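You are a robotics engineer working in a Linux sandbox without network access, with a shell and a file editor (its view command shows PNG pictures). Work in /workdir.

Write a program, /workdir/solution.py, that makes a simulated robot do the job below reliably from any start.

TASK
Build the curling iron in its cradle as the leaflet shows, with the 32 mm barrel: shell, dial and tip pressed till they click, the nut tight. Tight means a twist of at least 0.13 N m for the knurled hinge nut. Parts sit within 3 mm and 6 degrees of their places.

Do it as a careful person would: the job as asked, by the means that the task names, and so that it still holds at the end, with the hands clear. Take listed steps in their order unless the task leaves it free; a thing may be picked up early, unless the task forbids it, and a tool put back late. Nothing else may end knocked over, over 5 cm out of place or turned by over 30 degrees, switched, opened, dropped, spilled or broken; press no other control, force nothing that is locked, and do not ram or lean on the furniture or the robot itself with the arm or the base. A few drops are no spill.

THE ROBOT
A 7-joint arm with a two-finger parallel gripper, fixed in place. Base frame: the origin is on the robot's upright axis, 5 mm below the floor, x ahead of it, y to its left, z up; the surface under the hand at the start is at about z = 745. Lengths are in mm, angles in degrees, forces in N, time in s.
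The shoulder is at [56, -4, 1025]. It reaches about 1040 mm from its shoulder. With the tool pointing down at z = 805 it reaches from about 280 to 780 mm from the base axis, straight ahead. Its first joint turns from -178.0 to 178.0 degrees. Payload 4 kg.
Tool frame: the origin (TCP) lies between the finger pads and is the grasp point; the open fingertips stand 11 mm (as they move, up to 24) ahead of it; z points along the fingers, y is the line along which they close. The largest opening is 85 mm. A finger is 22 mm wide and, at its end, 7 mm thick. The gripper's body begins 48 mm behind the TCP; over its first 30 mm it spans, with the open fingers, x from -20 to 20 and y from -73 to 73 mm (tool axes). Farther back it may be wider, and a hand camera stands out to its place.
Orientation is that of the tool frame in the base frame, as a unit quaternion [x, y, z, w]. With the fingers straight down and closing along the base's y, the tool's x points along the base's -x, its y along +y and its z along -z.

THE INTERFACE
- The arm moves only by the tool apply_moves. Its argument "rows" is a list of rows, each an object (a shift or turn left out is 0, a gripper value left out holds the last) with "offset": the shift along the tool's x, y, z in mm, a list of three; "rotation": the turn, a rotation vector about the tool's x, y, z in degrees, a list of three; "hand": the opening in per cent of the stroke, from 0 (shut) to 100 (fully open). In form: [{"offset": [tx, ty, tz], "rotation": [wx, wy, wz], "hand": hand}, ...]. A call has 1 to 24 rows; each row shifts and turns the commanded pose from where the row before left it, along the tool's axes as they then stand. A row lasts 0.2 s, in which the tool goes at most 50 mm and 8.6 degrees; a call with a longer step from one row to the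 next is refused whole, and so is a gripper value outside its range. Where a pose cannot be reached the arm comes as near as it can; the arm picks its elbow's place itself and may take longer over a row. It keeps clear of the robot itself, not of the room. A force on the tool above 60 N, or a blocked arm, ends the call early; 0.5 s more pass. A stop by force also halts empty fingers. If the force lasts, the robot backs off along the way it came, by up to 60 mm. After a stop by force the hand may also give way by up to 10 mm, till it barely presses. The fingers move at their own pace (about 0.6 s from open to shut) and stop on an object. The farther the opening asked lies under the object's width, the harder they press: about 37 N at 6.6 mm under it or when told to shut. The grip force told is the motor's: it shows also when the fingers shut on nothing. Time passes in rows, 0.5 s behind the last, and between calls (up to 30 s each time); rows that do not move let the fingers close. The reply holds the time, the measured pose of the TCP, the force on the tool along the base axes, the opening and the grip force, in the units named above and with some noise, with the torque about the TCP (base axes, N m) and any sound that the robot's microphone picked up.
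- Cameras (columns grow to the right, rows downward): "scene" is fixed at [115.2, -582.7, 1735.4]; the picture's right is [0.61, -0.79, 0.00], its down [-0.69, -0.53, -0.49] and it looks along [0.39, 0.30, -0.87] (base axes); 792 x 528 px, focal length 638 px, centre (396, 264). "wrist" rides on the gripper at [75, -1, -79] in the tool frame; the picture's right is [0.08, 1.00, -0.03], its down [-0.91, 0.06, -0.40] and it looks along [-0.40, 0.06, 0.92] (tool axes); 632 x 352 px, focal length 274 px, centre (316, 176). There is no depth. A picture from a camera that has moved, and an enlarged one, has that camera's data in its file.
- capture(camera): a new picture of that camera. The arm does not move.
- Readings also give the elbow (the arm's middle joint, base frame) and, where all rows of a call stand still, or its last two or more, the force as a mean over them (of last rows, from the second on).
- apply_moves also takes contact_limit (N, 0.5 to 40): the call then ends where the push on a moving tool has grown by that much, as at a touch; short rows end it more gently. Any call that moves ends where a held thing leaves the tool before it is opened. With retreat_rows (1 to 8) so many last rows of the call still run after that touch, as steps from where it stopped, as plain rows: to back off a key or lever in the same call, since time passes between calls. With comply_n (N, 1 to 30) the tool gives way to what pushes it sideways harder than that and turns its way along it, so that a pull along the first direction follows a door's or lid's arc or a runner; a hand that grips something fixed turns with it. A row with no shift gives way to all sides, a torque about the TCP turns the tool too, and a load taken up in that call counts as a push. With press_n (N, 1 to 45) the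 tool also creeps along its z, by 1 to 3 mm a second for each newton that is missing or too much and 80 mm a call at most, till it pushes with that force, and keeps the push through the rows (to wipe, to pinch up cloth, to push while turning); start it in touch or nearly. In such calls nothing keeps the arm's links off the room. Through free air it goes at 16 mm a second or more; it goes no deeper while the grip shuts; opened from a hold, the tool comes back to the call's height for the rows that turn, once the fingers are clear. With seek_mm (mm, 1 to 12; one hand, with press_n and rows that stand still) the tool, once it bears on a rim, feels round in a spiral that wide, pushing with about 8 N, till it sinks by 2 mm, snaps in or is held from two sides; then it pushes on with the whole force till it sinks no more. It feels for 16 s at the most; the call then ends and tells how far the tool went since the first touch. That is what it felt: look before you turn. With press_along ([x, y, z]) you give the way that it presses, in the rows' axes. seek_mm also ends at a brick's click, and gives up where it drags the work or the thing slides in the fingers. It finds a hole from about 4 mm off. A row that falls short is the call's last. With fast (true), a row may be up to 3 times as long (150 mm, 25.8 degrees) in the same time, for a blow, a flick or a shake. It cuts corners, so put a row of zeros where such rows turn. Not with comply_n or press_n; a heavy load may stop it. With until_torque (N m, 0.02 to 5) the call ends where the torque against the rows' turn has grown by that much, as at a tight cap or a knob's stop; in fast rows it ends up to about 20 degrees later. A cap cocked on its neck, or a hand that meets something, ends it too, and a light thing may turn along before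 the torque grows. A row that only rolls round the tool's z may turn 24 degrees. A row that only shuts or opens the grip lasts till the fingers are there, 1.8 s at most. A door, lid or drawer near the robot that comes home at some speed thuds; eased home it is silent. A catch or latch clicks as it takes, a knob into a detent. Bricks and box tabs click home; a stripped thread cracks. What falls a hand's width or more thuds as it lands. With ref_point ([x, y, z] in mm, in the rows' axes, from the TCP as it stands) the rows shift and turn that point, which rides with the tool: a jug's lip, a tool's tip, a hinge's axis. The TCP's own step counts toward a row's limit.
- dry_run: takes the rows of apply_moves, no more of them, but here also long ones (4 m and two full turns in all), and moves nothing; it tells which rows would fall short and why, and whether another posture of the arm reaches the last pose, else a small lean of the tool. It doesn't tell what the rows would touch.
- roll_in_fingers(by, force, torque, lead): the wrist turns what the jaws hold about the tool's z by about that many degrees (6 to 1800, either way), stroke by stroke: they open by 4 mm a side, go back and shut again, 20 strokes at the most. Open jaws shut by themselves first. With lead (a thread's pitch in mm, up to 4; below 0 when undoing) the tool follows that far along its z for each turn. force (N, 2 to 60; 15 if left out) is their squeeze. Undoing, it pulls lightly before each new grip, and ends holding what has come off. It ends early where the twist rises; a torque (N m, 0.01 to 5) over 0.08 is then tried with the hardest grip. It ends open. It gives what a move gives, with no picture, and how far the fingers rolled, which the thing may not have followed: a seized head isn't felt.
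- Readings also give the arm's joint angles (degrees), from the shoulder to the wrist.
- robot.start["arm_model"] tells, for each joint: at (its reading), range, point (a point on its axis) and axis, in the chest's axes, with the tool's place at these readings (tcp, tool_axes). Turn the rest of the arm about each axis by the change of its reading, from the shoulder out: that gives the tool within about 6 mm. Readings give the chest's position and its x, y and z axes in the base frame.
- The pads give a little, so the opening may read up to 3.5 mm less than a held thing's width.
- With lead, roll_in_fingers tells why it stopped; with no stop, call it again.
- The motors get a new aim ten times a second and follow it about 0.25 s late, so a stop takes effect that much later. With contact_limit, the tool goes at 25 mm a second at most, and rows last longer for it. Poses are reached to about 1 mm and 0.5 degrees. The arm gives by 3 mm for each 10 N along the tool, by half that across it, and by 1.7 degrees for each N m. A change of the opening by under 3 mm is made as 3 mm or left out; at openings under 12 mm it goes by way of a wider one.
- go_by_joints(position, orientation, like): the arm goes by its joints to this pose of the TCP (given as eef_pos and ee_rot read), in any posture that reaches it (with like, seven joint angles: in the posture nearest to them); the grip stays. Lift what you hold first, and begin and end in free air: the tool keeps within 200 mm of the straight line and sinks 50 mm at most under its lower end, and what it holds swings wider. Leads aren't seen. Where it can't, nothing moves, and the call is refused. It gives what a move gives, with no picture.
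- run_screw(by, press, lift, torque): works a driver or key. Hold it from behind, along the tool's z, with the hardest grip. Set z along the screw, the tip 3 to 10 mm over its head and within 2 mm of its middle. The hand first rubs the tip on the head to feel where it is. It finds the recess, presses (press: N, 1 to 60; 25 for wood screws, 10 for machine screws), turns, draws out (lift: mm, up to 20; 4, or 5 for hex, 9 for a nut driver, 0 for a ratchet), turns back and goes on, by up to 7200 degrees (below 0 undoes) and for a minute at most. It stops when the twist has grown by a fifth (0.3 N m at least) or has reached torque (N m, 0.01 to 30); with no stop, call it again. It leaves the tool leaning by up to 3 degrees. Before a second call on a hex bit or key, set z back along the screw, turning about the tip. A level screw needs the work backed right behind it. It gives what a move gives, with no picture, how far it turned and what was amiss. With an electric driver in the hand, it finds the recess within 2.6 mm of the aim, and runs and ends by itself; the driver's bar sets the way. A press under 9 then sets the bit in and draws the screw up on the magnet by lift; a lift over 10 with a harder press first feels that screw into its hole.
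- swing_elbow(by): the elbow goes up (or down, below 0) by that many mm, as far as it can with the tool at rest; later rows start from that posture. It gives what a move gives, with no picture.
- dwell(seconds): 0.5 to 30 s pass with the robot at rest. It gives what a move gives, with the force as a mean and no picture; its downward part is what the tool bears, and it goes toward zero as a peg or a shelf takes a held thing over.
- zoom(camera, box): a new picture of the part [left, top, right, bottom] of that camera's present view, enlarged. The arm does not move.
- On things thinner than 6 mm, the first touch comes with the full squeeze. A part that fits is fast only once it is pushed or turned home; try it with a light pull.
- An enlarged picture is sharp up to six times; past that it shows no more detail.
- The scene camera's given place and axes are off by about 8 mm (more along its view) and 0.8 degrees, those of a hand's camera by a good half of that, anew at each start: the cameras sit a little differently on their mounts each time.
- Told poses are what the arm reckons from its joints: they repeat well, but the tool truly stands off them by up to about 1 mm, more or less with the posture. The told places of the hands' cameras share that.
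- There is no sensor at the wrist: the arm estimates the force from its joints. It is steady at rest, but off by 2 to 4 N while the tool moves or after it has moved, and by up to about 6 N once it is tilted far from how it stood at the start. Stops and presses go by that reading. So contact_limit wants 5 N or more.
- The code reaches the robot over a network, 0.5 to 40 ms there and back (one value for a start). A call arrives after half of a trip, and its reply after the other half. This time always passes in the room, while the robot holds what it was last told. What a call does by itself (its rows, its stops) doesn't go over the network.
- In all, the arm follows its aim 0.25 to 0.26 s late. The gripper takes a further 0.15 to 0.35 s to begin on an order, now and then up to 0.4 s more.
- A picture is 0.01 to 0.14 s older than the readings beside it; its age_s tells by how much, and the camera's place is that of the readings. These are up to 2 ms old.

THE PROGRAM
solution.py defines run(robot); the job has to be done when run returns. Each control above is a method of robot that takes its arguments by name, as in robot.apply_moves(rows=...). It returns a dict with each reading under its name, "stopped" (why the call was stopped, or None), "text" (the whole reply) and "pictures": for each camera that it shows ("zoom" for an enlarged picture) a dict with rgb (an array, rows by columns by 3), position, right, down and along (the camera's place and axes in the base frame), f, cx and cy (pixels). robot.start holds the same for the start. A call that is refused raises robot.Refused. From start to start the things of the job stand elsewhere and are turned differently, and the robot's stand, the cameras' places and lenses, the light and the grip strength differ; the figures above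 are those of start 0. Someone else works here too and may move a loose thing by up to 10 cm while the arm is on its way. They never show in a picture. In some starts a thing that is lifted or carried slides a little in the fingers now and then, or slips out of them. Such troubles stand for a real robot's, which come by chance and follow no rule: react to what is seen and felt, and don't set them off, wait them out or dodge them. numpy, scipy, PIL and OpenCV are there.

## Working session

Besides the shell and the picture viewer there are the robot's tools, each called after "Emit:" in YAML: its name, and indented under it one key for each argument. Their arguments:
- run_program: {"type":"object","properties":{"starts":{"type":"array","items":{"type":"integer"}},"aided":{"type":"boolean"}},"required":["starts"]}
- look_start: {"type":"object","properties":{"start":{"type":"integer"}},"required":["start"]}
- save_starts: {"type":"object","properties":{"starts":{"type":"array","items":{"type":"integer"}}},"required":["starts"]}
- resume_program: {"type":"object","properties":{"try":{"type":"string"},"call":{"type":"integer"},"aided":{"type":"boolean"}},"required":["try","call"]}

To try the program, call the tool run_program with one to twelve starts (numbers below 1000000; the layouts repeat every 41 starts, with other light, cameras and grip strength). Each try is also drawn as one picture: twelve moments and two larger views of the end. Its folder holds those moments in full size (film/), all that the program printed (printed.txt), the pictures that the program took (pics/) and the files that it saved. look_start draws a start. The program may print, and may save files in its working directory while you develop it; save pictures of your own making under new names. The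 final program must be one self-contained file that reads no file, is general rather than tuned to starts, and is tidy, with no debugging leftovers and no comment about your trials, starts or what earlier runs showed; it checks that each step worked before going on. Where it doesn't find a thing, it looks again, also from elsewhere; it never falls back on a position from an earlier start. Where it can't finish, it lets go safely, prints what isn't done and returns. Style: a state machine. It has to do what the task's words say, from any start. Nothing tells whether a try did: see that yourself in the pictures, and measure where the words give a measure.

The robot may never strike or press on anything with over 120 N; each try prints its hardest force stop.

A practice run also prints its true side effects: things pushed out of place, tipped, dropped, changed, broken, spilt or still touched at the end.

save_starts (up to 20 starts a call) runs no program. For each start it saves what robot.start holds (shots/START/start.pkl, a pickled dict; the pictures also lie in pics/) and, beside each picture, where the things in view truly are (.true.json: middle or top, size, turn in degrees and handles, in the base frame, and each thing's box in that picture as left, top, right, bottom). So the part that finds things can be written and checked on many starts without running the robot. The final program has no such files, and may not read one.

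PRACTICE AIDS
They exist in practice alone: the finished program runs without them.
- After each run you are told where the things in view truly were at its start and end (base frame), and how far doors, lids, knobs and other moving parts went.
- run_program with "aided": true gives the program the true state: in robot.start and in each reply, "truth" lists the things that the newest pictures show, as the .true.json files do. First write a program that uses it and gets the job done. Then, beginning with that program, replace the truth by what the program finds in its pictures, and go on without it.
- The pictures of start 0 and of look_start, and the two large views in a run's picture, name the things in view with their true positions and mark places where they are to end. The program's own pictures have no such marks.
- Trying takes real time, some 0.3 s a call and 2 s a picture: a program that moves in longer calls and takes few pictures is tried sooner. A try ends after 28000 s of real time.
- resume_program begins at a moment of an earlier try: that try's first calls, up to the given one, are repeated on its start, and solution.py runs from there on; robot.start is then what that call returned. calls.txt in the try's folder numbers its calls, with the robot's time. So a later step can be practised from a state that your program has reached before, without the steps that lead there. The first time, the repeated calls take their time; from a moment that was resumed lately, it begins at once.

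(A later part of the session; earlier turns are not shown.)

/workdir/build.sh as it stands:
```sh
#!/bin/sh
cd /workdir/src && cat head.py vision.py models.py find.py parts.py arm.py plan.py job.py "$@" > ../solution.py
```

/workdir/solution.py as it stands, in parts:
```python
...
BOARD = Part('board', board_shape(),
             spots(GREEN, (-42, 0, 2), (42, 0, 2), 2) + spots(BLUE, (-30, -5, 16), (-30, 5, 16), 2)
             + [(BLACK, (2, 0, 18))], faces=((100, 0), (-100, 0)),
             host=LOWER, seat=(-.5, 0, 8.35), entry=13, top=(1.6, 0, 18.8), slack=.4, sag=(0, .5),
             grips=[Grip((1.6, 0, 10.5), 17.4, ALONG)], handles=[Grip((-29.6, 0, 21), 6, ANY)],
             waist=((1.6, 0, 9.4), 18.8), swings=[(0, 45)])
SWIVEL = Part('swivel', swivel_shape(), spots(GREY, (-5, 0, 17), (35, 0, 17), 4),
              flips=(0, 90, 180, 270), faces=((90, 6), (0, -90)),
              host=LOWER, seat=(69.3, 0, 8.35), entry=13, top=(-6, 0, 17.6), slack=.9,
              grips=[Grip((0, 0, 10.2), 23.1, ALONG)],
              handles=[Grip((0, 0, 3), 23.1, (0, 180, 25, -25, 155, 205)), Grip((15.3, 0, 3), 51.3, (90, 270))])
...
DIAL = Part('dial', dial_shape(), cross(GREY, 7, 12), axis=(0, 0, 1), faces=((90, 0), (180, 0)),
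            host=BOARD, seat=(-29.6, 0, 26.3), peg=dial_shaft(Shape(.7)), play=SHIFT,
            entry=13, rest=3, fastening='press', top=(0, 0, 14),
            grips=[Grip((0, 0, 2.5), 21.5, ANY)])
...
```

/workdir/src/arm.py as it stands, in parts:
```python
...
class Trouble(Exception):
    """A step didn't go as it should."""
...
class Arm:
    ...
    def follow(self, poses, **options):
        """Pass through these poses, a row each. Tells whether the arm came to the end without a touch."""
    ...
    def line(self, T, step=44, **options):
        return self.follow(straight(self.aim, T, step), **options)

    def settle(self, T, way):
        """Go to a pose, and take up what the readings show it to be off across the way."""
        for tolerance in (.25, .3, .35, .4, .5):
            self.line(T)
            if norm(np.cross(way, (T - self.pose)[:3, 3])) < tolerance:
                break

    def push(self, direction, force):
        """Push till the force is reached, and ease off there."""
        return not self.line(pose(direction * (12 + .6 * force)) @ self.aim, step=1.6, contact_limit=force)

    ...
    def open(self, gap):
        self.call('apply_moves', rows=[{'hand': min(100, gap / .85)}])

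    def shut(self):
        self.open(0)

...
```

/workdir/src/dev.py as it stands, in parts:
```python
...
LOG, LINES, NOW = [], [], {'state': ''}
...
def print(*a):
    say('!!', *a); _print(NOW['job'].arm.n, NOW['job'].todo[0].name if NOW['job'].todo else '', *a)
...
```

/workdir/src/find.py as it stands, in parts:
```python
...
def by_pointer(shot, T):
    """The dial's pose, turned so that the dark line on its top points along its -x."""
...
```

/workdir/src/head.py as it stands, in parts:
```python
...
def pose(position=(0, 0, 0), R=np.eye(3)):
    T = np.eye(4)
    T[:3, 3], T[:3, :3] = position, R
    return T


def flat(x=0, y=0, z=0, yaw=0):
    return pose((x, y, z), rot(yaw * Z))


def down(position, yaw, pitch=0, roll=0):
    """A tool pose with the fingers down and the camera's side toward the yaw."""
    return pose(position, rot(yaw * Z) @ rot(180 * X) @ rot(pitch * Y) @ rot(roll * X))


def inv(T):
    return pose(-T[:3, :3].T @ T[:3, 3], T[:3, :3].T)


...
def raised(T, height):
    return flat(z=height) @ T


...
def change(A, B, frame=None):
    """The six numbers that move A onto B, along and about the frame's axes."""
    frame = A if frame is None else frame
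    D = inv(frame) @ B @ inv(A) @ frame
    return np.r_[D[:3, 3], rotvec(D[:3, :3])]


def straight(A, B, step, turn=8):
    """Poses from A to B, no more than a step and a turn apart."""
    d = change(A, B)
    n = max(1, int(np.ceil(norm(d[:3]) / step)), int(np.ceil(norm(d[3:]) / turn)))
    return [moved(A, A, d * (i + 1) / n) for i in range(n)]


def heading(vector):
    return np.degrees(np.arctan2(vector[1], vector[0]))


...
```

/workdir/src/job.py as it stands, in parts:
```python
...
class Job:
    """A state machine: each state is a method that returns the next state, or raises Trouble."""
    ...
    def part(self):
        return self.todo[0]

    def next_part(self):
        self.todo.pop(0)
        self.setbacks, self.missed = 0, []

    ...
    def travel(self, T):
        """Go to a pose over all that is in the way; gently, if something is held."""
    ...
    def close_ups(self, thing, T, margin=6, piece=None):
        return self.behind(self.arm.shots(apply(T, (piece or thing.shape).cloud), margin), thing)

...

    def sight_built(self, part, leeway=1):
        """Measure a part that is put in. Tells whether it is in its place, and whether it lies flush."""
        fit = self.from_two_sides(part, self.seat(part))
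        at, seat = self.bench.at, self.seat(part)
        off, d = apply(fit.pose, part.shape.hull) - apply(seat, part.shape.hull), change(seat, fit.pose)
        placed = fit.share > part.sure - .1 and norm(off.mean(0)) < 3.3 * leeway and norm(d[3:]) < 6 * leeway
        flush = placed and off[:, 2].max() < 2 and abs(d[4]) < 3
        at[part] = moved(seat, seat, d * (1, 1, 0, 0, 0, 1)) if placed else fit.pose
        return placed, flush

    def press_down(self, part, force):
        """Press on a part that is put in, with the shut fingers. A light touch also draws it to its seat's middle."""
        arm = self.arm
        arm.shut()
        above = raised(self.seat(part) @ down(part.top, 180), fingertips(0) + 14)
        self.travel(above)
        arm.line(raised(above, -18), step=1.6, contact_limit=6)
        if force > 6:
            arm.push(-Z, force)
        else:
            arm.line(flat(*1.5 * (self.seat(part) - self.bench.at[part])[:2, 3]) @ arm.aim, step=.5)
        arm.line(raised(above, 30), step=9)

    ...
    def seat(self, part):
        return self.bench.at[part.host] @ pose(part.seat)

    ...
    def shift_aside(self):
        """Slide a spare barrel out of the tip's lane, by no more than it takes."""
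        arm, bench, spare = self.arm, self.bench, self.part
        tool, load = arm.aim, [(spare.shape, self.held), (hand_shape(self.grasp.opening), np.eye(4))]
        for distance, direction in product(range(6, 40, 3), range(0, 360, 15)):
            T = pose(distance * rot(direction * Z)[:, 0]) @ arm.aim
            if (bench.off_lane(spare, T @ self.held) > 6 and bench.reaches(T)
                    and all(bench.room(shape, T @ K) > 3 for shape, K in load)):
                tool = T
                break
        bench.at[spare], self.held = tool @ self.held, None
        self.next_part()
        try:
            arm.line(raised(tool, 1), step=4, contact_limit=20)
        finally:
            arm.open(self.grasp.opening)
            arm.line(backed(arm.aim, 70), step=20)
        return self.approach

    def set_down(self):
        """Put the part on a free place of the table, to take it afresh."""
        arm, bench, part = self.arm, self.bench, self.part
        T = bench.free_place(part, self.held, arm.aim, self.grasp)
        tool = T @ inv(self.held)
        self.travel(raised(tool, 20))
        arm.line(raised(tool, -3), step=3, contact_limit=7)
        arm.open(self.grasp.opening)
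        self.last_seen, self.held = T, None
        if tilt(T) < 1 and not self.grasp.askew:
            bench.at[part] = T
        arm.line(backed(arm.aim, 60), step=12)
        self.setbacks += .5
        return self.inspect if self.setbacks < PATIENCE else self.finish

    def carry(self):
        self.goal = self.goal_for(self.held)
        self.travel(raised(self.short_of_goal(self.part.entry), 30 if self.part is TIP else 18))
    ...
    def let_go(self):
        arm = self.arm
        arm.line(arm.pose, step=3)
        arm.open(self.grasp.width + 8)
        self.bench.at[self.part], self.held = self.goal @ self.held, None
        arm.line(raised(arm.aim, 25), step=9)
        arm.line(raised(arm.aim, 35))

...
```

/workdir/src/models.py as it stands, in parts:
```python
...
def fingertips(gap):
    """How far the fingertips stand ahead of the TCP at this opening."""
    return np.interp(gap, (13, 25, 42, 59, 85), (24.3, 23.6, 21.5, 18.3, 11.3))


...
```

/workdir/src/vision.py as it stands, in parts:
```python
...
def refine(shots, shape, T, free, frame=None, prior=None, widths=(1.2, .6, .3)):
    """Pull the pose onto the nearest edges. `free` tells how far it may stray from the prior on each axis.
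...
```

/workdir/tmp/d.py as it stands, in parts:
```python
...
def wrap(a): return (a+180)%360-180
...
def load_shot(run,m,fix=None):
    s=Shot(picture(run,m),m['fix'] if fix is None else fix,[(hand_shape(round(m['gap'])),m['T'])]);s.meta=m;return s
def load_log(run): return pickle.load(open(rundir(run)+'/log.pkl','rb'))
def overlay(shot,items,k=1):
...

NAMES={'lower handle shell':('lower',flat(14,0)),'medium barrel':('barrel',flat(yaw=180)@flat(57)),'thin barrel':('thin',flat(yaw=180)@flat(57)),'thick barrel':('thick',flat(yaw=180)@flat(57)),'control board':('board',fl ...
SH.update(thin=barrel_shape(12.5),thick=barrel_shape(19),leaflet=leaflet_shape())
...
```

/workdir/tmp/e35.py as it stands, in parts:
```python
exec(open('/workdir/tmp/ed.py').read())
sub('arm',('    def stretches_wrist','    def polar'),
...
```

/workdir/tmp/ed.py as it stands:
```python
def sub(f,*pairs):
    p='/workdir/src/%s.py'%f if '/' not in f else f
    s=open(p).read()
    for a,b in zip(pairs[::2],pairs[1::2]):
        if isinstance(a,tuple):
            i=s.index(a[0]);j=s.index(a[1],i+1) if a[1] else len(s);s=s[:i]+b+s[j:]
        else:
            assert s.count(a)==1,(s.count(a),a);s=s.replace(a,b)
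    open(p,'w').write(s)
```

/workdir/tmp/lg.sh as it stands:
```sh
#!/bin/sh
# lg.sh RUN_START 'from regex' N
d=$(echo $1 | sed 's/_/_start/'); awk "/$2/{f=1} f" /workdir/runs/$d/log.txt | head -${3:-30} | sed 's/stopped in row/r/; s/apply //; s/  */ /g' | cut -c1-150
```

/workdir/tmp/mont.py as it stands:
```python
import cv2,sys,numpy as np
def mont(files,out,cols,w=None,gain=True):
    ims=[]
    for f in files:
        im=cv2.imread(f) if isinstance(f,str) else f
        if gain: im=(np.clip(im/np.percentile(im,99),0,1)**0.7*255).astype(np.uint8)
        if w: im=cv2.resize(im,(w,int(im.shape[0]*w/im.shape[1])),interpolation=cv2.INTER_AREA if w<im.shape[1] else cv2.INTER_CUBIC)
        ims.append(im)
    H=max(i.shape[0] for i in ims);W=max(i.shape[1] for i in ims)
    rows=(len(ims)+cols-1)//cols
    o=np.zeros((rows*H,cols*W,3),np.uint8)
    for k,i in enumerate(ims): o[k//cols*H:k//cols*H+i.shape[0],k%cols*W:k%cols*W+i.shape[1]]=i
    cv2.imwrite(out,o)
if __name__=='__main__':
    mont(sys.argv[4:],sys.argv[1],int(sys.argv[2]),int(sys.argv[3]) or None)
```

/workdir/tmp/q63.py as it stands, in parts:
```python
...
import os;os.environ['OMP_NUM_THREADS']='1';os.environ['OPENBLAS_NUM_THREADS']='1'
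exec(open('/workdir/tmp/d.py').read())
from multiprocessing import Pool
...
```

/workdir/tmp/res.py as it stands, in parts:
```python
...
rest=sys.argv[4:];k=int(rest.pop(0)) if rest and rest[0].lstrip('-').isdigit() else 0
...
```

```bash
cd /workdir && cat > tmp/q66.py <<'EOF'
exec(open('/workdir/tmp/d.py').read())
# dial: true yaw vs. pointer measurement after building
for d in sorted(sum((glob.glob('runs/'+a) for a in sys.argv[1:]),[])):
    if not os.path.exists(d+'/log.pkl'): continue
    run=os.path.basename(d).replace('_start','_');L=load_log(run)
    E=[e for e in L if e['name']=='dial' and e['tag']=='sight_built']
    if not E: continue
    e=max(E[:2],key=lambda e:e['share']);tr={t['name']:t for t in e['truth'] or []}
    try: ty=wrap(tr['heat dial']['yaw']-tr['upper handle shell']['yaw'])
    except KeyError: ty=None
    try: out=[heading((inv(e['T0'])@by_pointer(load_shot(run,m),e['T']))[:,0]) for m in e['shots']]
    except Exception as x: continue
    print(run,ty,np.array(out))
EOF
python3 tmp/q66.py '06[457]*' 052_start140 053_start140 057_start219; for r in 052_140 057_219; do tmp/lg.sh $r 'INSERT dial' 10; done
```

```text
052_140 -4.0 [-4.85 -4.71]
053_140 -4.0 [-3.9  -3.77]
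057_219 0.0 [-0.04 -0.12]
064_266 0.0 [-0.07  0.61]
064_269 0.0 [-0.09  0.13]
064_270 0.0 [-0.01 -0.06]
064_271 0.0 [-0.08 -0.28]
064_272 0.0 [-0.12  0.05]
064_273 0.0 [-0.06 -0.21]
064_287 0.0 [-0.46 -0.7 ]
064_288 0.0 [0.16 0.01]
064_289 0.0 [-0.55 -0.8 ]
064_290 0.0 [0.38 0.99]
064_291 0.0 [-0.18 -0.37]
064_292 -1.0 [-0.22 -0.24]
065_293 0.0 [-0.21  0.03]
065_294 0.0 [0.41 0.05]
065_295 0.0 [0.22 0.14]
065_296 0.0 [-0.1  -0.37]
065_297 0.0 [0.23 0.36]
065_298 0.0 [-0.36 -0.66]
065_299 0.0 [-0.01  0.23]
065_300 0.0 [-0.32 -0.42]
065_301 1.0 [0.16 0.18]
065_302 0.0 [0.44 0.55]
065_303 0.0 [-0.22 -0.2 ]
065_329 0.0 [-0.06  0.1 ]
067_30 4.0 [4.76 5.54]
067_39 0.0 [0.18 0.09]
590 t676 cpu49 INSERT dial 
 592 6 err [0.24 0.13 0.82] rot [0.1 0.1 0.2] F [0.0, 0.1, 5.1] gap 21.7 
592 t680 cpu49 PRESS dial 
 593 12 err [0.2 1.15 0.12] rot [ 0.5 -0. 0.3] F [0.2, -1.3, 1.4] gap 21.7 r 6 
 594 20 err [ 0.56 0.93 -1.98] rot [ 0.3 -0. 0.3] F [1.3, -0.8, 2.4] gap 21.7 r 10 
 595 30 err [ 0.11 1.54 -2.28] rot [ 0.2 -0.1 0.3] F [-0.1, -0.2, 3.9] gap 21.7 r 13 
 596 40 err [ 0.45 1.83 -2.38] rot [ 0.2 -0.1 0.3] F [-0.2, -1.1, 6.0] gap 21.7 r 16 
596 t692 cpu49 RELEASE dial 
600 t696 cpu49 CHECK dial 
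 604 6 err [-0.12 0.77 12.62] rot [ -0.1 0. 104.5] F [-0.7, -0.4, 2.0] gap 0.0 r 12 
473 t572 cpu45 INSERT dial 
 479 6 err [-0.03 0.19 -0.79] rot [ 0. -0.2 -0.1] F [-1.1, -0.1, 1.8] gap 21.6 
479 t578 cpu45 PRESS dial 
 480 12 err [ 0.22 0.62 -2.09] rot [ 0. -0.2 -0.1] F [-1.2, -0.5, 2.7] gap 21.6 r 7 
 481 20 err [ 0.28 0.93 -2.19] rot [ 0.3 -0.3 -0.1] F [-2.0, 0.7, 3.2] gap 21.6 r 9 
 482 30 err [ 0.18 0.92 -2.19] rot [ 0.2 0. -0.1] F [-2.3, -0.1, 3.7] gap 21.6 r 12 
 483 40 err [-0.08 1.49 -2.29] rot [ 0.2 0. -0.1] F [-2.8, -0.8, 5.2] gap 21.6 r 15 
483 t589 cpu45 RELEASE dial 
487 t593 cpu45 CHECK dial 
 491 6 err [-1.13 0.06 12.71] rot [ 0.2 0. -0.1] F [-1.3, -0.9, 2.2] gap 0.0 r 12 
```

```bash
cd /workdir && cat tmp/res.py; cat > tmp/x20.py <<'EOF'
def peek(self, tag):
    T = self.seat(DIAL)
    shots = self.close_ups(DIAL, T)
    fit = refine(shots, DIAL.shape, T, (2, 2, 2, 0, 0, 0))
    print(tag, 'pointer %.1f' % heading((inv(T) @ by_pointer(shots[0], fit.pose))[:, 0]), 'missing %.1f' % self.missing, self.clicked, [(t['name'], t['yaw']) for t in self.arm.truth if 'dial' in t['name'] or 'upper' in t['name']])
def press(self):
    peek(self, 'before')
    for force in self.part.forces:
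        if not self.clicked:
            self.arm.push(self.way, force); peek(self, force)
    self.let_go(); peek(self, 'released')
    self.press_down(DIAL, 30); peek(self, 'pressed')
    arm = self.arm
    arm.open(32)
    G = self.seat(DIAL) @ down((0, 0, 5 + fingertips(21.5)), 180)
    arm.settle(raised(G, 15), Z); arm.line(G, contact_limit=8); arm.shut(); arm.rest(); print(arm.reply['moment'])
    peek(self, 'gripped')
    arm.follow(straight(arm.aim, arm.aim @ flat(yaw=5), 1, 1)); print(arm.reply['moment'])
    peek(self, 'turned')
    arm.open(32); arm.line(raised(G, 40), step=9); peek(self, 'left')
Job.press = press
EOF
python3 tmp/res.py 067_30 press dial 0 tmp/x20.py
```

```text
# res.py RUN STATE PARTNAME [k] [extra files]: build a solution that resumes there
import sys,pickle,glob,os,base64,zlib
a=sys.argv[1].split('_');d=glob.glob('/workdir/runs/%03d_'%int(a[0])+('start'+a[1] if len(a)>1 else '*'))[0]
S=[s for s in pickle.load(open(d+'/snaps.pkl','rb')) if s['state']==sys.argv[2] and sys.argv[3] in (s['todo']+['end'])[0]]
rest=sys.argv[4:];k=int(rest.pop(0)) if rest and rest[0].lstrip('-').isdigit() else 0
S=S[k]
open('/workdir/tmp/_res.py','w').write("\nimport base64,zlib\nRESUME = pickle.loads(zlib.decompress(base64.b64decode(%r)))\n"%base64.b64encode(zlib.compress(pickle.dumps(S))))
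os.system('/workdir/build.sh dev.py ../tmp/_res.py '+' '.join('../'+r for r in rest));print(os.path.basename(d),S['n'])
067_start30 508
```

Emit:
resume_program:
  try: "067_start30"
  call: 508
  aided: true

```text
start 30: the program ran to its end; ended at 655 s after 45 calls; force stops 0; side effects: none; picture: runs/071_start30/film.png
truly, at the start (base frame, mm): lower handle shell middle [368.0, -751.0, 758.0], turned -94.0 degrees; medium barrel middle [659.0, -58.0, 750.0], turned 53.0 degrees; control board middle [186.0, -574.0, 751.0], turned -114.0 degrees; cord swivel middle [126.0, -446.0, 742.0], turned -39.0 degrees; power button middle [454.0, -30.0, 743.0], turned 85.0 degrees; iron clamp middle [262.0, -306.0, 747.0], turned 65.0 degrees; upper handle shell middle [254.0, -597.0, 742.0], turned -118.0 degrees; heat dial middle [510.0, -154.0, 740.0], turned -60.0 degrees; knurled hinge nut middle [420.0, -549.0, 740.0], turned -117.0 degrees; cool tip middle [510.0, 87.0, 749.0], turned 132.0 degrees
truly, at the end (base frame, mm): lower handle shell middle [407.0, -393.0, 775.0], turned -130.0 degrees; medium barrel middle [499.0, -282.0, 768.0], turned -129.0 degrees; cord swivel middle [343.0, -469.0, 767.0], turned -130.0 degrees; power button middle [379.0, -427.0, 780.0], turned 137.0 degrees; iron clamp middle [262.0, -306.0, 747.0], turned 65.0 degrees; upper handle shell middle [398.0, -404.0, 776.0], turned -130.0 degrees; heat dial middle [417.0, -381.0, 792.0], turned -131.0 degrees; knurled hinge nut middle [420.0, -549.0, 740.0], turned -117.0 degrees; cool tip middle [510.0, 87.0, 749.0], turned 132.0 degrees; leaflet middle [672.0, -417.0, 866.0], turned -120.0 degrees; thick barrel middle [701.0, -111.0, 753.0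], turned 44.0 degrees; thin barrel middle [624.0, -3.0, 748.0], turned 54.0 degrees
510 dial before pointer -0.0 missing 1.0 False [('upper handle shell', -130.0), ('heat dial', -130.0)]
513 dial 12 pointer 0.5 missing 0.9 False [('upper handle shell', -130.0), ('heat dial', -130.0)]
516 dial 20 pointer 3.0 missing -1.6 False [('upper handle shell', -130.0), ('heat dial', -126.0)]
519 dial 30 pointer 4.2 missing -1.7 False [('upper handle shell', -130.0), ('heat dial', -126.0)]
522 dial 40 pointer 3.9 missing -1.9 False [('upper handle shell', -130.0), ('heat dial', -126.0)]
528 dial released pointer 4.1 missing 57.0 False [('upper handle shell', -130.0), ('heat dial', -126.0)]
536 dial pressed pointer 4.3 missing 54.5 True [('upper handle shell', -130.0), ('heat dial', -126.0)]
545 dial [-0.1, -0.07, 0.12]
546 dial gripped pointer 4.1 missing 2.3 True [('upper handle shell', -130.0), ('heat dial', -126.0)]
547 dial [-0.33, 0.04, 0.07]
549 dial turned pointer -0.6 missing 1.7 True [('upper handle shell', -130.0), ('heat dial', -131.0)]
553 dial left pointer -0.5 missing 42.1 True [('upper handle shell', -130.0), ('heat dial', -131.0)]
553 dial Not done: dial, clamp, nut, tip.
cpu 1
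```

```bash
cd /workdir && cat > tmp/e36.py <<'EOF'
exec(open('/workdir/tmp/ed.py').read())
sub('job',
'''        self.next_part()
        return self.inspect

''','''        self.next_part()
        return self.set_dial if part is DIAL else self.inspect

    def set_dial(self):
        """A dial that slid in the fingers under the push has also turned; bring its pointer back into line."""
        arm, width = self.arm, DIAL.grips[0].width
        tool = self.bench.at[DIAL] @ down((0, 0, 5 + fingertips(width)), 180)
        turn = self.sight_pointer()
        for _ in range(3):
            if abs(turn) > 2:
                arm.open(width + 10)
                self.travel(raised(tool, 15))
                try:
                    if arm.line(tool, contact_limit=8):
                        arm.shut()
                        arm.follow(straight(arm.aim, arm.aim @ flat(yaw=np.clip(turn, -30, 30)), 1, 2))
                finally:
                    arm.open(width + 10)
                arm.line(raised(tool, 40), step=9)
                turn = self.sight_pointer()
        if abs(turn) > 6:
            self.faults.add(DIAL)
        return self.inspect

''',
'''    def press_down(self, part, force):''',
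'''    def sight_pointer(self):
        """By how much the dial is turned on its shaft."""
        T = self.bench.at[DIAL]
        return change(self.seat(DIAL), by_pointer(self.close_ups(DIAL, T)[0], T))[5]

    def press_down(self, part, force):''')
EOF
python3 tmp/e36.py; ./build.sh dev.py; awk 'length>120' src/[a-ce-z]*.py; python3 -c "import solution"
```

```text
(no output)
```

Emit:
run_program:
  starts: [30,31,39,72,80,140]
  aided: true

```text
start 30: the program ran to its end; ended at 1072 s after 788 calls; force stops 0; side effects: none; picture: runs/072_start30/film.png
truly, at the start (base frame, mm): lower handle shell middle [368.0, -751.0, 758.0], turned -94.0 degrees; medium barrel middle [659.0, -58.0, 750.0], turned 53.0 degrees; control board middle [186.0, -574.0, 751.0], turned -114.0 degrees; cord swivel middle [126.0, -446.0, 742.0], turned -39.0 degrees; power button middle [454.0, -30.0, 743.0], turned 85.0 degrees; iron clamp middle [262.0, -306.0, 747.0], turned 65.0 degrees; upper handle shell middle [254.0, -597.0, 742.0], turned -118.0 degrees; heat dial middle [510.0, -154.0, 740.0], turned -60.0 degrees; knurled hinge nut middle [420.0, -549.0, 740.0], turned -117.0 degrees; cool tip middle [510.0, 87.0, 749.0], turned 132.0 degrees
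truly, at the end (base frame, mm): lower handle shell middle [407.0, -393.0, 775.0], turned -130.0 degrees; medium barrel middle [499.0, -283.0, 768.0], turned 141.0 degrees; cord swivel middle [342.0, -469.0, 767.0], turned -130.0 degrees; power button middle [379.0, -428.0, 780.0], turned 137.0 degrees; iron clamp middle [437.0, -332.0, 777.0], turned -130.0 degrees; upper handle shell middle [398.0, -404.0, 776.0], turned -131.0 degrees; heat dial middle [417.0, -381.0, 792.0], turned -130.0 degrees; knurled hinge nut middle [463.0, -326.0, 796.0], turned 112.0 degrees; cool tip middle [563.0, -206.0, 768.0], turned 147.0 degrees
551 clamp approach: the clamp is no longer where it was
788  The curling iron is built.
cpu 59

start 31: the program ran to its end; ended at 957 s after 684 calls; force stops 0; side effects: none; picture: runs/072_start31/film.png
truly, at the start (base frame, mm): lower handle shell middle [479.0, -535.0, 771.0], turned 83.0 degrees; medium barrel middle [502.0, 179.0, 763.0], turned 89.0 degrees; control board middle [637.0, -193.0, 765.0], turned 86.0 degrees; cord swivel middle [713.0, -480.0, 755.0], turned -30.0 degrees; power button middle [680.0, -50.0, 756.0], turned -54.0 degrees; iron clamp middle [389.0, -207.0, 760.0], turned 101.0 degrees; upper handle shell middle [326.0, -411.0, 755.0], turned 162.0 degrees; heat dial middle [292.0, -468.0, 754.0], turned 51.0 degrees; knurled hinge nut middle [573.0, -184.0, 754.0], turned 147.0 degrees; cool tip middle [381.0, 177.0, 762.0], turned 165.0 degrees
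truly, at the end (base frame, mm): lower handle shell middle [512.0, -218.0, 788.0], turned -95.0 degrees; medium barrel middle [524.0, -75.0, 781.0], turned 175.0 degrees; cord swivel middle [503.0, -317.0, 780.0], turned -95.0 degrees; iron clamp middle [501.0, -150.0, 790.0], turned -95.0 degrees; upper handle shell middle [511.0, -232.0, 789.0], turned -95.0 degrees; heat dial middle [513.0, -202.0, 805.0], turned -95.0 degrees; knurled hinge nut middle [520.0, -130.0, 809.0], turned -128.0 degrees; cool tip middle [533.0, 25.0, 781.0], turned 168.0 degrees
684  The curling iron is built.
cpu 58

start 39: the program ran to its end; ended at 1047 s after 727 calls; force stops 0; side effects: none; picture: runs/072_start39/film.png
truly, at the start (base frame, mm): lower handle shell middle [485.0, -585.0, 761.0], turned 54.0 degrees; medium barrel middle [627.0, -239.0, 753.0], turned 50.0 degrees; control board middle [267.0, -841.0, 755.0], turned 33.0 degrees; cord swivel middle [150.0, -499.0, 746.0], turned -98.0 degrees; power button middle [404.0, -174.0, 746.0], turned 148.0 degrees; iron clamp middle [332.0, -384.0, 750.0], turned 40.0 degrees; upper handle shell middle [61.0, -668.0, 745.0], turned 88.0 degrees; heat dial middle [132.0, -611.0, 744.0], turned 65.0 degrees; knurled hinge nut middle [469.0, -152.0, 744.0], turned -169.0 degrees; cool tip middle [521.0, -155.0, 752.0], turned 147.0 degrees; thin barrel middle [564.0, -186.0, 752.0], turned 48.0 degrees; thick barrel middle [692.0, -277.0, 756.0], turned 41.0 degrees
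truly, at the end (base frame, mm): lower handle shell middle [377.0, -564.0, 778.0], turned -132.0 degrees; medium barrel middle [474.0, -457.0, 771.0], turned 139.0 degrees; cord swivel middle [311.0, -638.0, 770.0], turned -132.0 degrees; power button middle [349.0, -597.0, 783.0], turned -165.0 degrees; iron clamp middle [409.0, -503.0, 780.0], turned -133.0 degrees; upper handle shell middle [368.0, -574.0, 779.0], turned -132.0 degrees; heat dial middle [388.0, -552.0, 795.0], turned -132.0 degrees; knurled hinge nut middle [436.0, -498.0, 800.0], turned -119.0 degrees; cool tip middle [541.0, -383.0, 771.0], turned 146.0 degrees
727  The curling iron is built.
cpu 67

start 72: the program ran to its end; ended at 1046 s after 724 calls; force stops 0; side effects: none; picture: runs/072_start72/film.png
truly, at the start (base frame, mm): lower handle shell middle [479.0, -535.0, 771.0], turned 83.0 degrees; medium barrel middle [502.0, 179.0, 763.0], turned 89.0 degrees; control board middle [636.0, -193.0, 765.0], turned 86.0 degrees; cord swivel middle [713.0, -480.0, 755.0], turned -30.0 degrees; power button middle [680.0, -51.0, 756.0], turned -54.0 degrees; iron clamp middle [389.0, -208.0, 760.0], turned 101.0 degrees; upper handle shell middle [326.0, -412.0, 755.0], turned 162.0 degrees; heat dial middle [291.0, -468.0, 754.0], turned 51.0 degrees; knurled hinge nut middle [573.0, -184.0, 754.0], turned 147.0 degrees; cool tip middle [381.0, 177.0, 762.0], turned 165.0 degrees; thin barrel middle [439.0, 187.0, 762.0], turned 84.0 degrees; leaflet middle [804.0, -236.0, 879.0], turned -96.0 degrees
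truly, at the end (base frame, mm): lower handle shell middle [512.0, -217.0, 788.0], turned -95.0 degrees; medium barrel middle [524.0, -74.0, 781.0], turned -124.0 degrees; cord swivel middle [504.0, -315.0, 780.0], turned -95.0 degrees; power button middle [509.0, -261.0, 793.0], turned -120.0 degrees; iron clamp middle [501.0, -150.0, 790.0], turned -95.0 degrees; upper handle shell middle [511.0, -231.0, 789.0], turned -95.0 degrees; heat dial middle [514.0, -201.0, 805.0], turned -95.0 degrees; knurled hinge nut middle [520.0, -130.0, 810.0], turned -127.0 degrees; cool tip middle [533.0, 25.0, 781.0], turned -154.0 degrees
724  The curling iron is built.
cpu 60

start 80: the program ran to its end; ended at 1057 s after 737 calls; force stops 0; side effects: none; picture: runs/072_start80/film.png
truly, at the start (base frame, mm): lower handle shell middle [485.0, -585.0, 761.0], turned 54.0 degrees; medium barrel middle [627.0, -239.0, 753.0], turned 50.0 degrees; control board middle [267.0, -841.0, 755.0], turned 33.0 degrees; cord swivel middle [150.0, -499.0, 746.0], turned -98.0 degrees; power button middle [404.0, -174.0, 746.0], turned 148.0 degrees; iron clamp middle [332.0, -384.0, 750.0], turned 40.0 degrees; upper handle shell middle [61.0, -668.0, 745.0], turned 88.0 degrees; heat dial middle [132.0, -611.0, 744.0], turned 65.0 degrees; knurled hinge nut middle [469.0, -152.0, 744.0], turned -169.0 degrees; cool tip middle [521.0, -155.0, 752.0], turned 147.0 degrees; thin barrel middle [564.0, -186.0, 752.0], turned 48.0 degrees; thick barrel middle [692.0, -277.0, 756.0], turned 41.0 degrees
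truly, at the end (base frame, mm): lower handle shell middle [377.0, -563.0, 778.0], turned -132.0 degrees; medium barrel middle [474.0, -457.0, 771.0], turned 145.0 degrees; cord swivel middle [311.0, -637.0, 771.0], turned -132.0 degrees; power button middle [349.0, -596.0, 783.0], turned -166.0 degrees; iron clamp middle [410.0, -503.0, 780.0], turned -133.0 degrees; upper handle shell middle [368.0, -574.0, 779.0], turned -132.0 degrees; heat dial middle [389.0, -552.0, 795.0], turned -132.0 degrees; knurled hinge nut middle [436.0, -498.0, 800.0], turned -119.0 degrees; cool tip middle [541.0, -383.0, 771.0], turned 151.0 degrees
737  The curling iron is built.
cpu 66

start 140: the program ran to its end; ended at 1093 s after 792 calls; force stops 0; side effects: none; picture: runs/072_start140/film.png
truly, at the start (base frame, mm): lower handle shell middle [456.0, -531.0, 760.0], turned -96.0 degrees; medium barrel middle [586.0, 138.0, 752.0], turned 71.0 degrees; control board middle [638.0, -521.0, 753.0], turned -8.0 degrees; cord swivel middle [223.0, -525.0, 744.0], turned -70.0 degrees; power button middle [292.0, -212.0, 745.0], turned 90.0 degrees; iron clamp middle [386.0, -189.0, 749.0], turned -101.0 degrees; upper handle shell middle [320.0, -406.0, 744.0], turned -5.0 degrees; heat dial middle [593.0, -208.0, 742.0], turned -87.0 degrees; knurled hinge nut middle [403.0, 32.0, 742.0], turned 73.0 degrees; cool tip middle [420.0, 121.0, 751.0], turned 177.0 degrees; thin barrel middle [519.0, 166.0, 750.0], turned 67.0 degrees; thick barrel middle [691.0, 148.0, 754.0], turned 55.0 degrees; leaflet middle [755.0, -182.0, 868.0], turned -103.0 degrees
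truly, at the end (base frame, mm): lower handle shell middle [518.0, -267.0, 777.0], turned -103.0 degrees; medium barrel middle [551.0, -127.0, 769.0], turned -169.0 degrees; cord swivel middle [496.0, -364.0, 769.0], turned -103.0 degrees; power button middle [508.0, -311.0, 781.0], turned 164.0 degrees; iron clamp middle [517.0, -198.0, 779.0], turned -104.0 degrees; upper handle shell middle [515.0, -281.0, 778.0], turned -103.0 degrees; heat dial middle [522.0, -252.0, 794.0], turned -104.0 degrees; knurled hinge nut middle [538.0, -182.0, 798.0], turned 149.0 degrees; cool tip middle [574.0, -30.0, 769.0], turned -46.0 degrees
792  The curling iron is built.
cpu 57
```

```bash
cd /workdir && for r in 30 140; do tmp/lg.sh 072_$r 'SET_DIAL' 2; done; tmp/lg.sh 072_31 'APPROACH swivel' 16; cat > tmp/x21.py <<'EOF'
_app = Job.approach
def approach(self):
    arm = self.arm
    if not NOW.get('once'):
        NOW['once'] = 1; arm.aim = arm.pose
        self.bench.at[BOARD] = flat(600, -264, self.bench.table, 53)
        print(arm.reply['joint angles'], arm.contorted)
        raise Trouble('out of reach')
    print(arm.reply['joint angles'], arm.pose[:3, 3])
    if self.part is SWIVEL: return None
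    return _app(self)
Job.approach = approach
EOF
python3 tmp/res.py 067_39 approach board 0 tmp/x21.py
```

```text
527 t633 cpu50 SET_DIAL clamp 
538 t646 cpu51 INSPECT clamp 
584 t704 cpu51 SET_DIAL clamp 
594 t715 cpu51 INSPECT clamp 
263 t324 cpu37 APPROACH swivel 
 #43 sight swivel 1 0.92 [ 1.29 1.33 -0.02 -0. -0. 0.11]
 #44 sight swivel 1 0.94 [-0.05 -0.16 0.02 -0. 0. 0.1 ]
270 t335 cpu40 TAKE swivel polar [691. -40. 785. 11. 9. -19.] final False opening 31 width 23.1
 275 F [0.94, -1.81, 0.45] gap 24.0 
276 t341 cpu40 SET_DOWN swivel 
281 t350 cpu40 INSPECT swivel 
281 t350 cpu40 APPROACH swivel 
 #45 sight swivel 1 0.95 [ 1.25 0.81 -0.03 0. 0. -0.12]
 #46 sight swivel 1 0.90 [-0.21 0.07 0.07 0. 0. -0.28]
288 t359 cpu42 TAKE swivel polar [646. -38. 780. 6. 0. 0.] final True opening 37 width 23.1
 291 F [-0.18, -2.43, 2.83] gap 23.5 
 #47 sight_held swivel 2 0.92 [ 0.29 -0.02 0. 0. -0. 0.05]
 #48 sight_held swivel 2 0.97 [-0.44 -0.09 0.33 0. -1.66 0.08]
295 t365 cpu42 CARRY swivel 
 #49 sight_held swivel 2 0.96 [-0.05 -0.11 -0. -0. -0. 0.12]
067_start39 226
```

Emit:
resume_program:
  try: "066_start39"
  call: 250

```text
start 39: the program ran to its end; ended at 429 s after 54 calls; force stops 0; side effects: none; picture: runs/073_start39/film.png
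truly, at the start (base frame, mm): lower handle shell middle [485.0, -585.0, 761.0], turned 54.0 degrees; medium barrel middle [627.0, -239.0, 753.0], turned 50.0 degrees; control board middle [267.0, -841.0, 755.0], turned 33.0 degrees; cord swivel middle [150.0, -499.0, 746.0], turned -98.0 degrees; power button middle [404.0, -174.0, 746.0], turned 148.0 degrees; iron clamp middle [332.0, -384.0, 750.0], turned 40.0 degrees; upper handle shell middle [61.0, -668.0, 745.0], turned 88.0 degrees; heat dial middle [132.0, -611.0, 744.0], turned 65.0 degrees; knurled hinge nut middle [469.0, -152.0, 744.0], turned -169.0 degrees; cool tip middle [521.0, -155.0, 752.0], turned 147.0 degrees; thin barrel middle [564.0, -186.0, 752.0], turned 48.0 degrees; thick barrel middle [692.0, -277.0, 756.0], turned 41.0 degrees
truly, at the end (base frame, mm): lower handle shell middle [378.0, -563.0, 778.0], turned -132.0 degrees; medium barrel middle [475.0, -455.0, 771.0], turned -132.0 degrees; control board middle [369.0, -574.0, 780.0], turned -132.0 degrees; cord swivel middle [150.0, -499.0, 746.0], turned -98.0 degrees; power button middle [404.0, -174.0, 746.0], turned 148.0 degrees; iron clamp middle [332.0, -384.0, 750.0], turned 40.0 degrees; upper handle shell middle [61.0, -668.0, 745.0], turned 88.0 degrees; heat dial middle [132.0, -611.0, 744.0], turned 65.0 degrees; knurled hinge nut middle [469.0, -152.0, 744.0], turned -169.0 degrees; cool tip middle [521.0, -155.0, 752.0], turned 147.0 degrees; leaflet middle [625.0, -688.0, 869.0], turned -134.0 degrees
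226 board [-53.4, 74.9, -88.3, 78.2, -94.6, -94.1, 175.3] True
226 board approach: out of reach
236 board [-22.8, 21.7, -0.6, 71.9, 0.2, 86.3, -29.8] [ 494.7 -177.3 1086.3]
280 swivel [-63.3, 56.9, 7.8, 47.6, -6.5, 76.0, 26.9] [ 327.08 -599.06  866.74]
280 swivel Not done: swivel, button, upper shell, dial, clamp, nut, tip.
cpu 3
```

```bash
cd /workdir && rm -rf src_bak9 && cp -r src src_bak9 && ./build.sh dev.py && df -h /workdir | tail -1
```

```text
/dev/vda        252G   15G   67G  19% /
```

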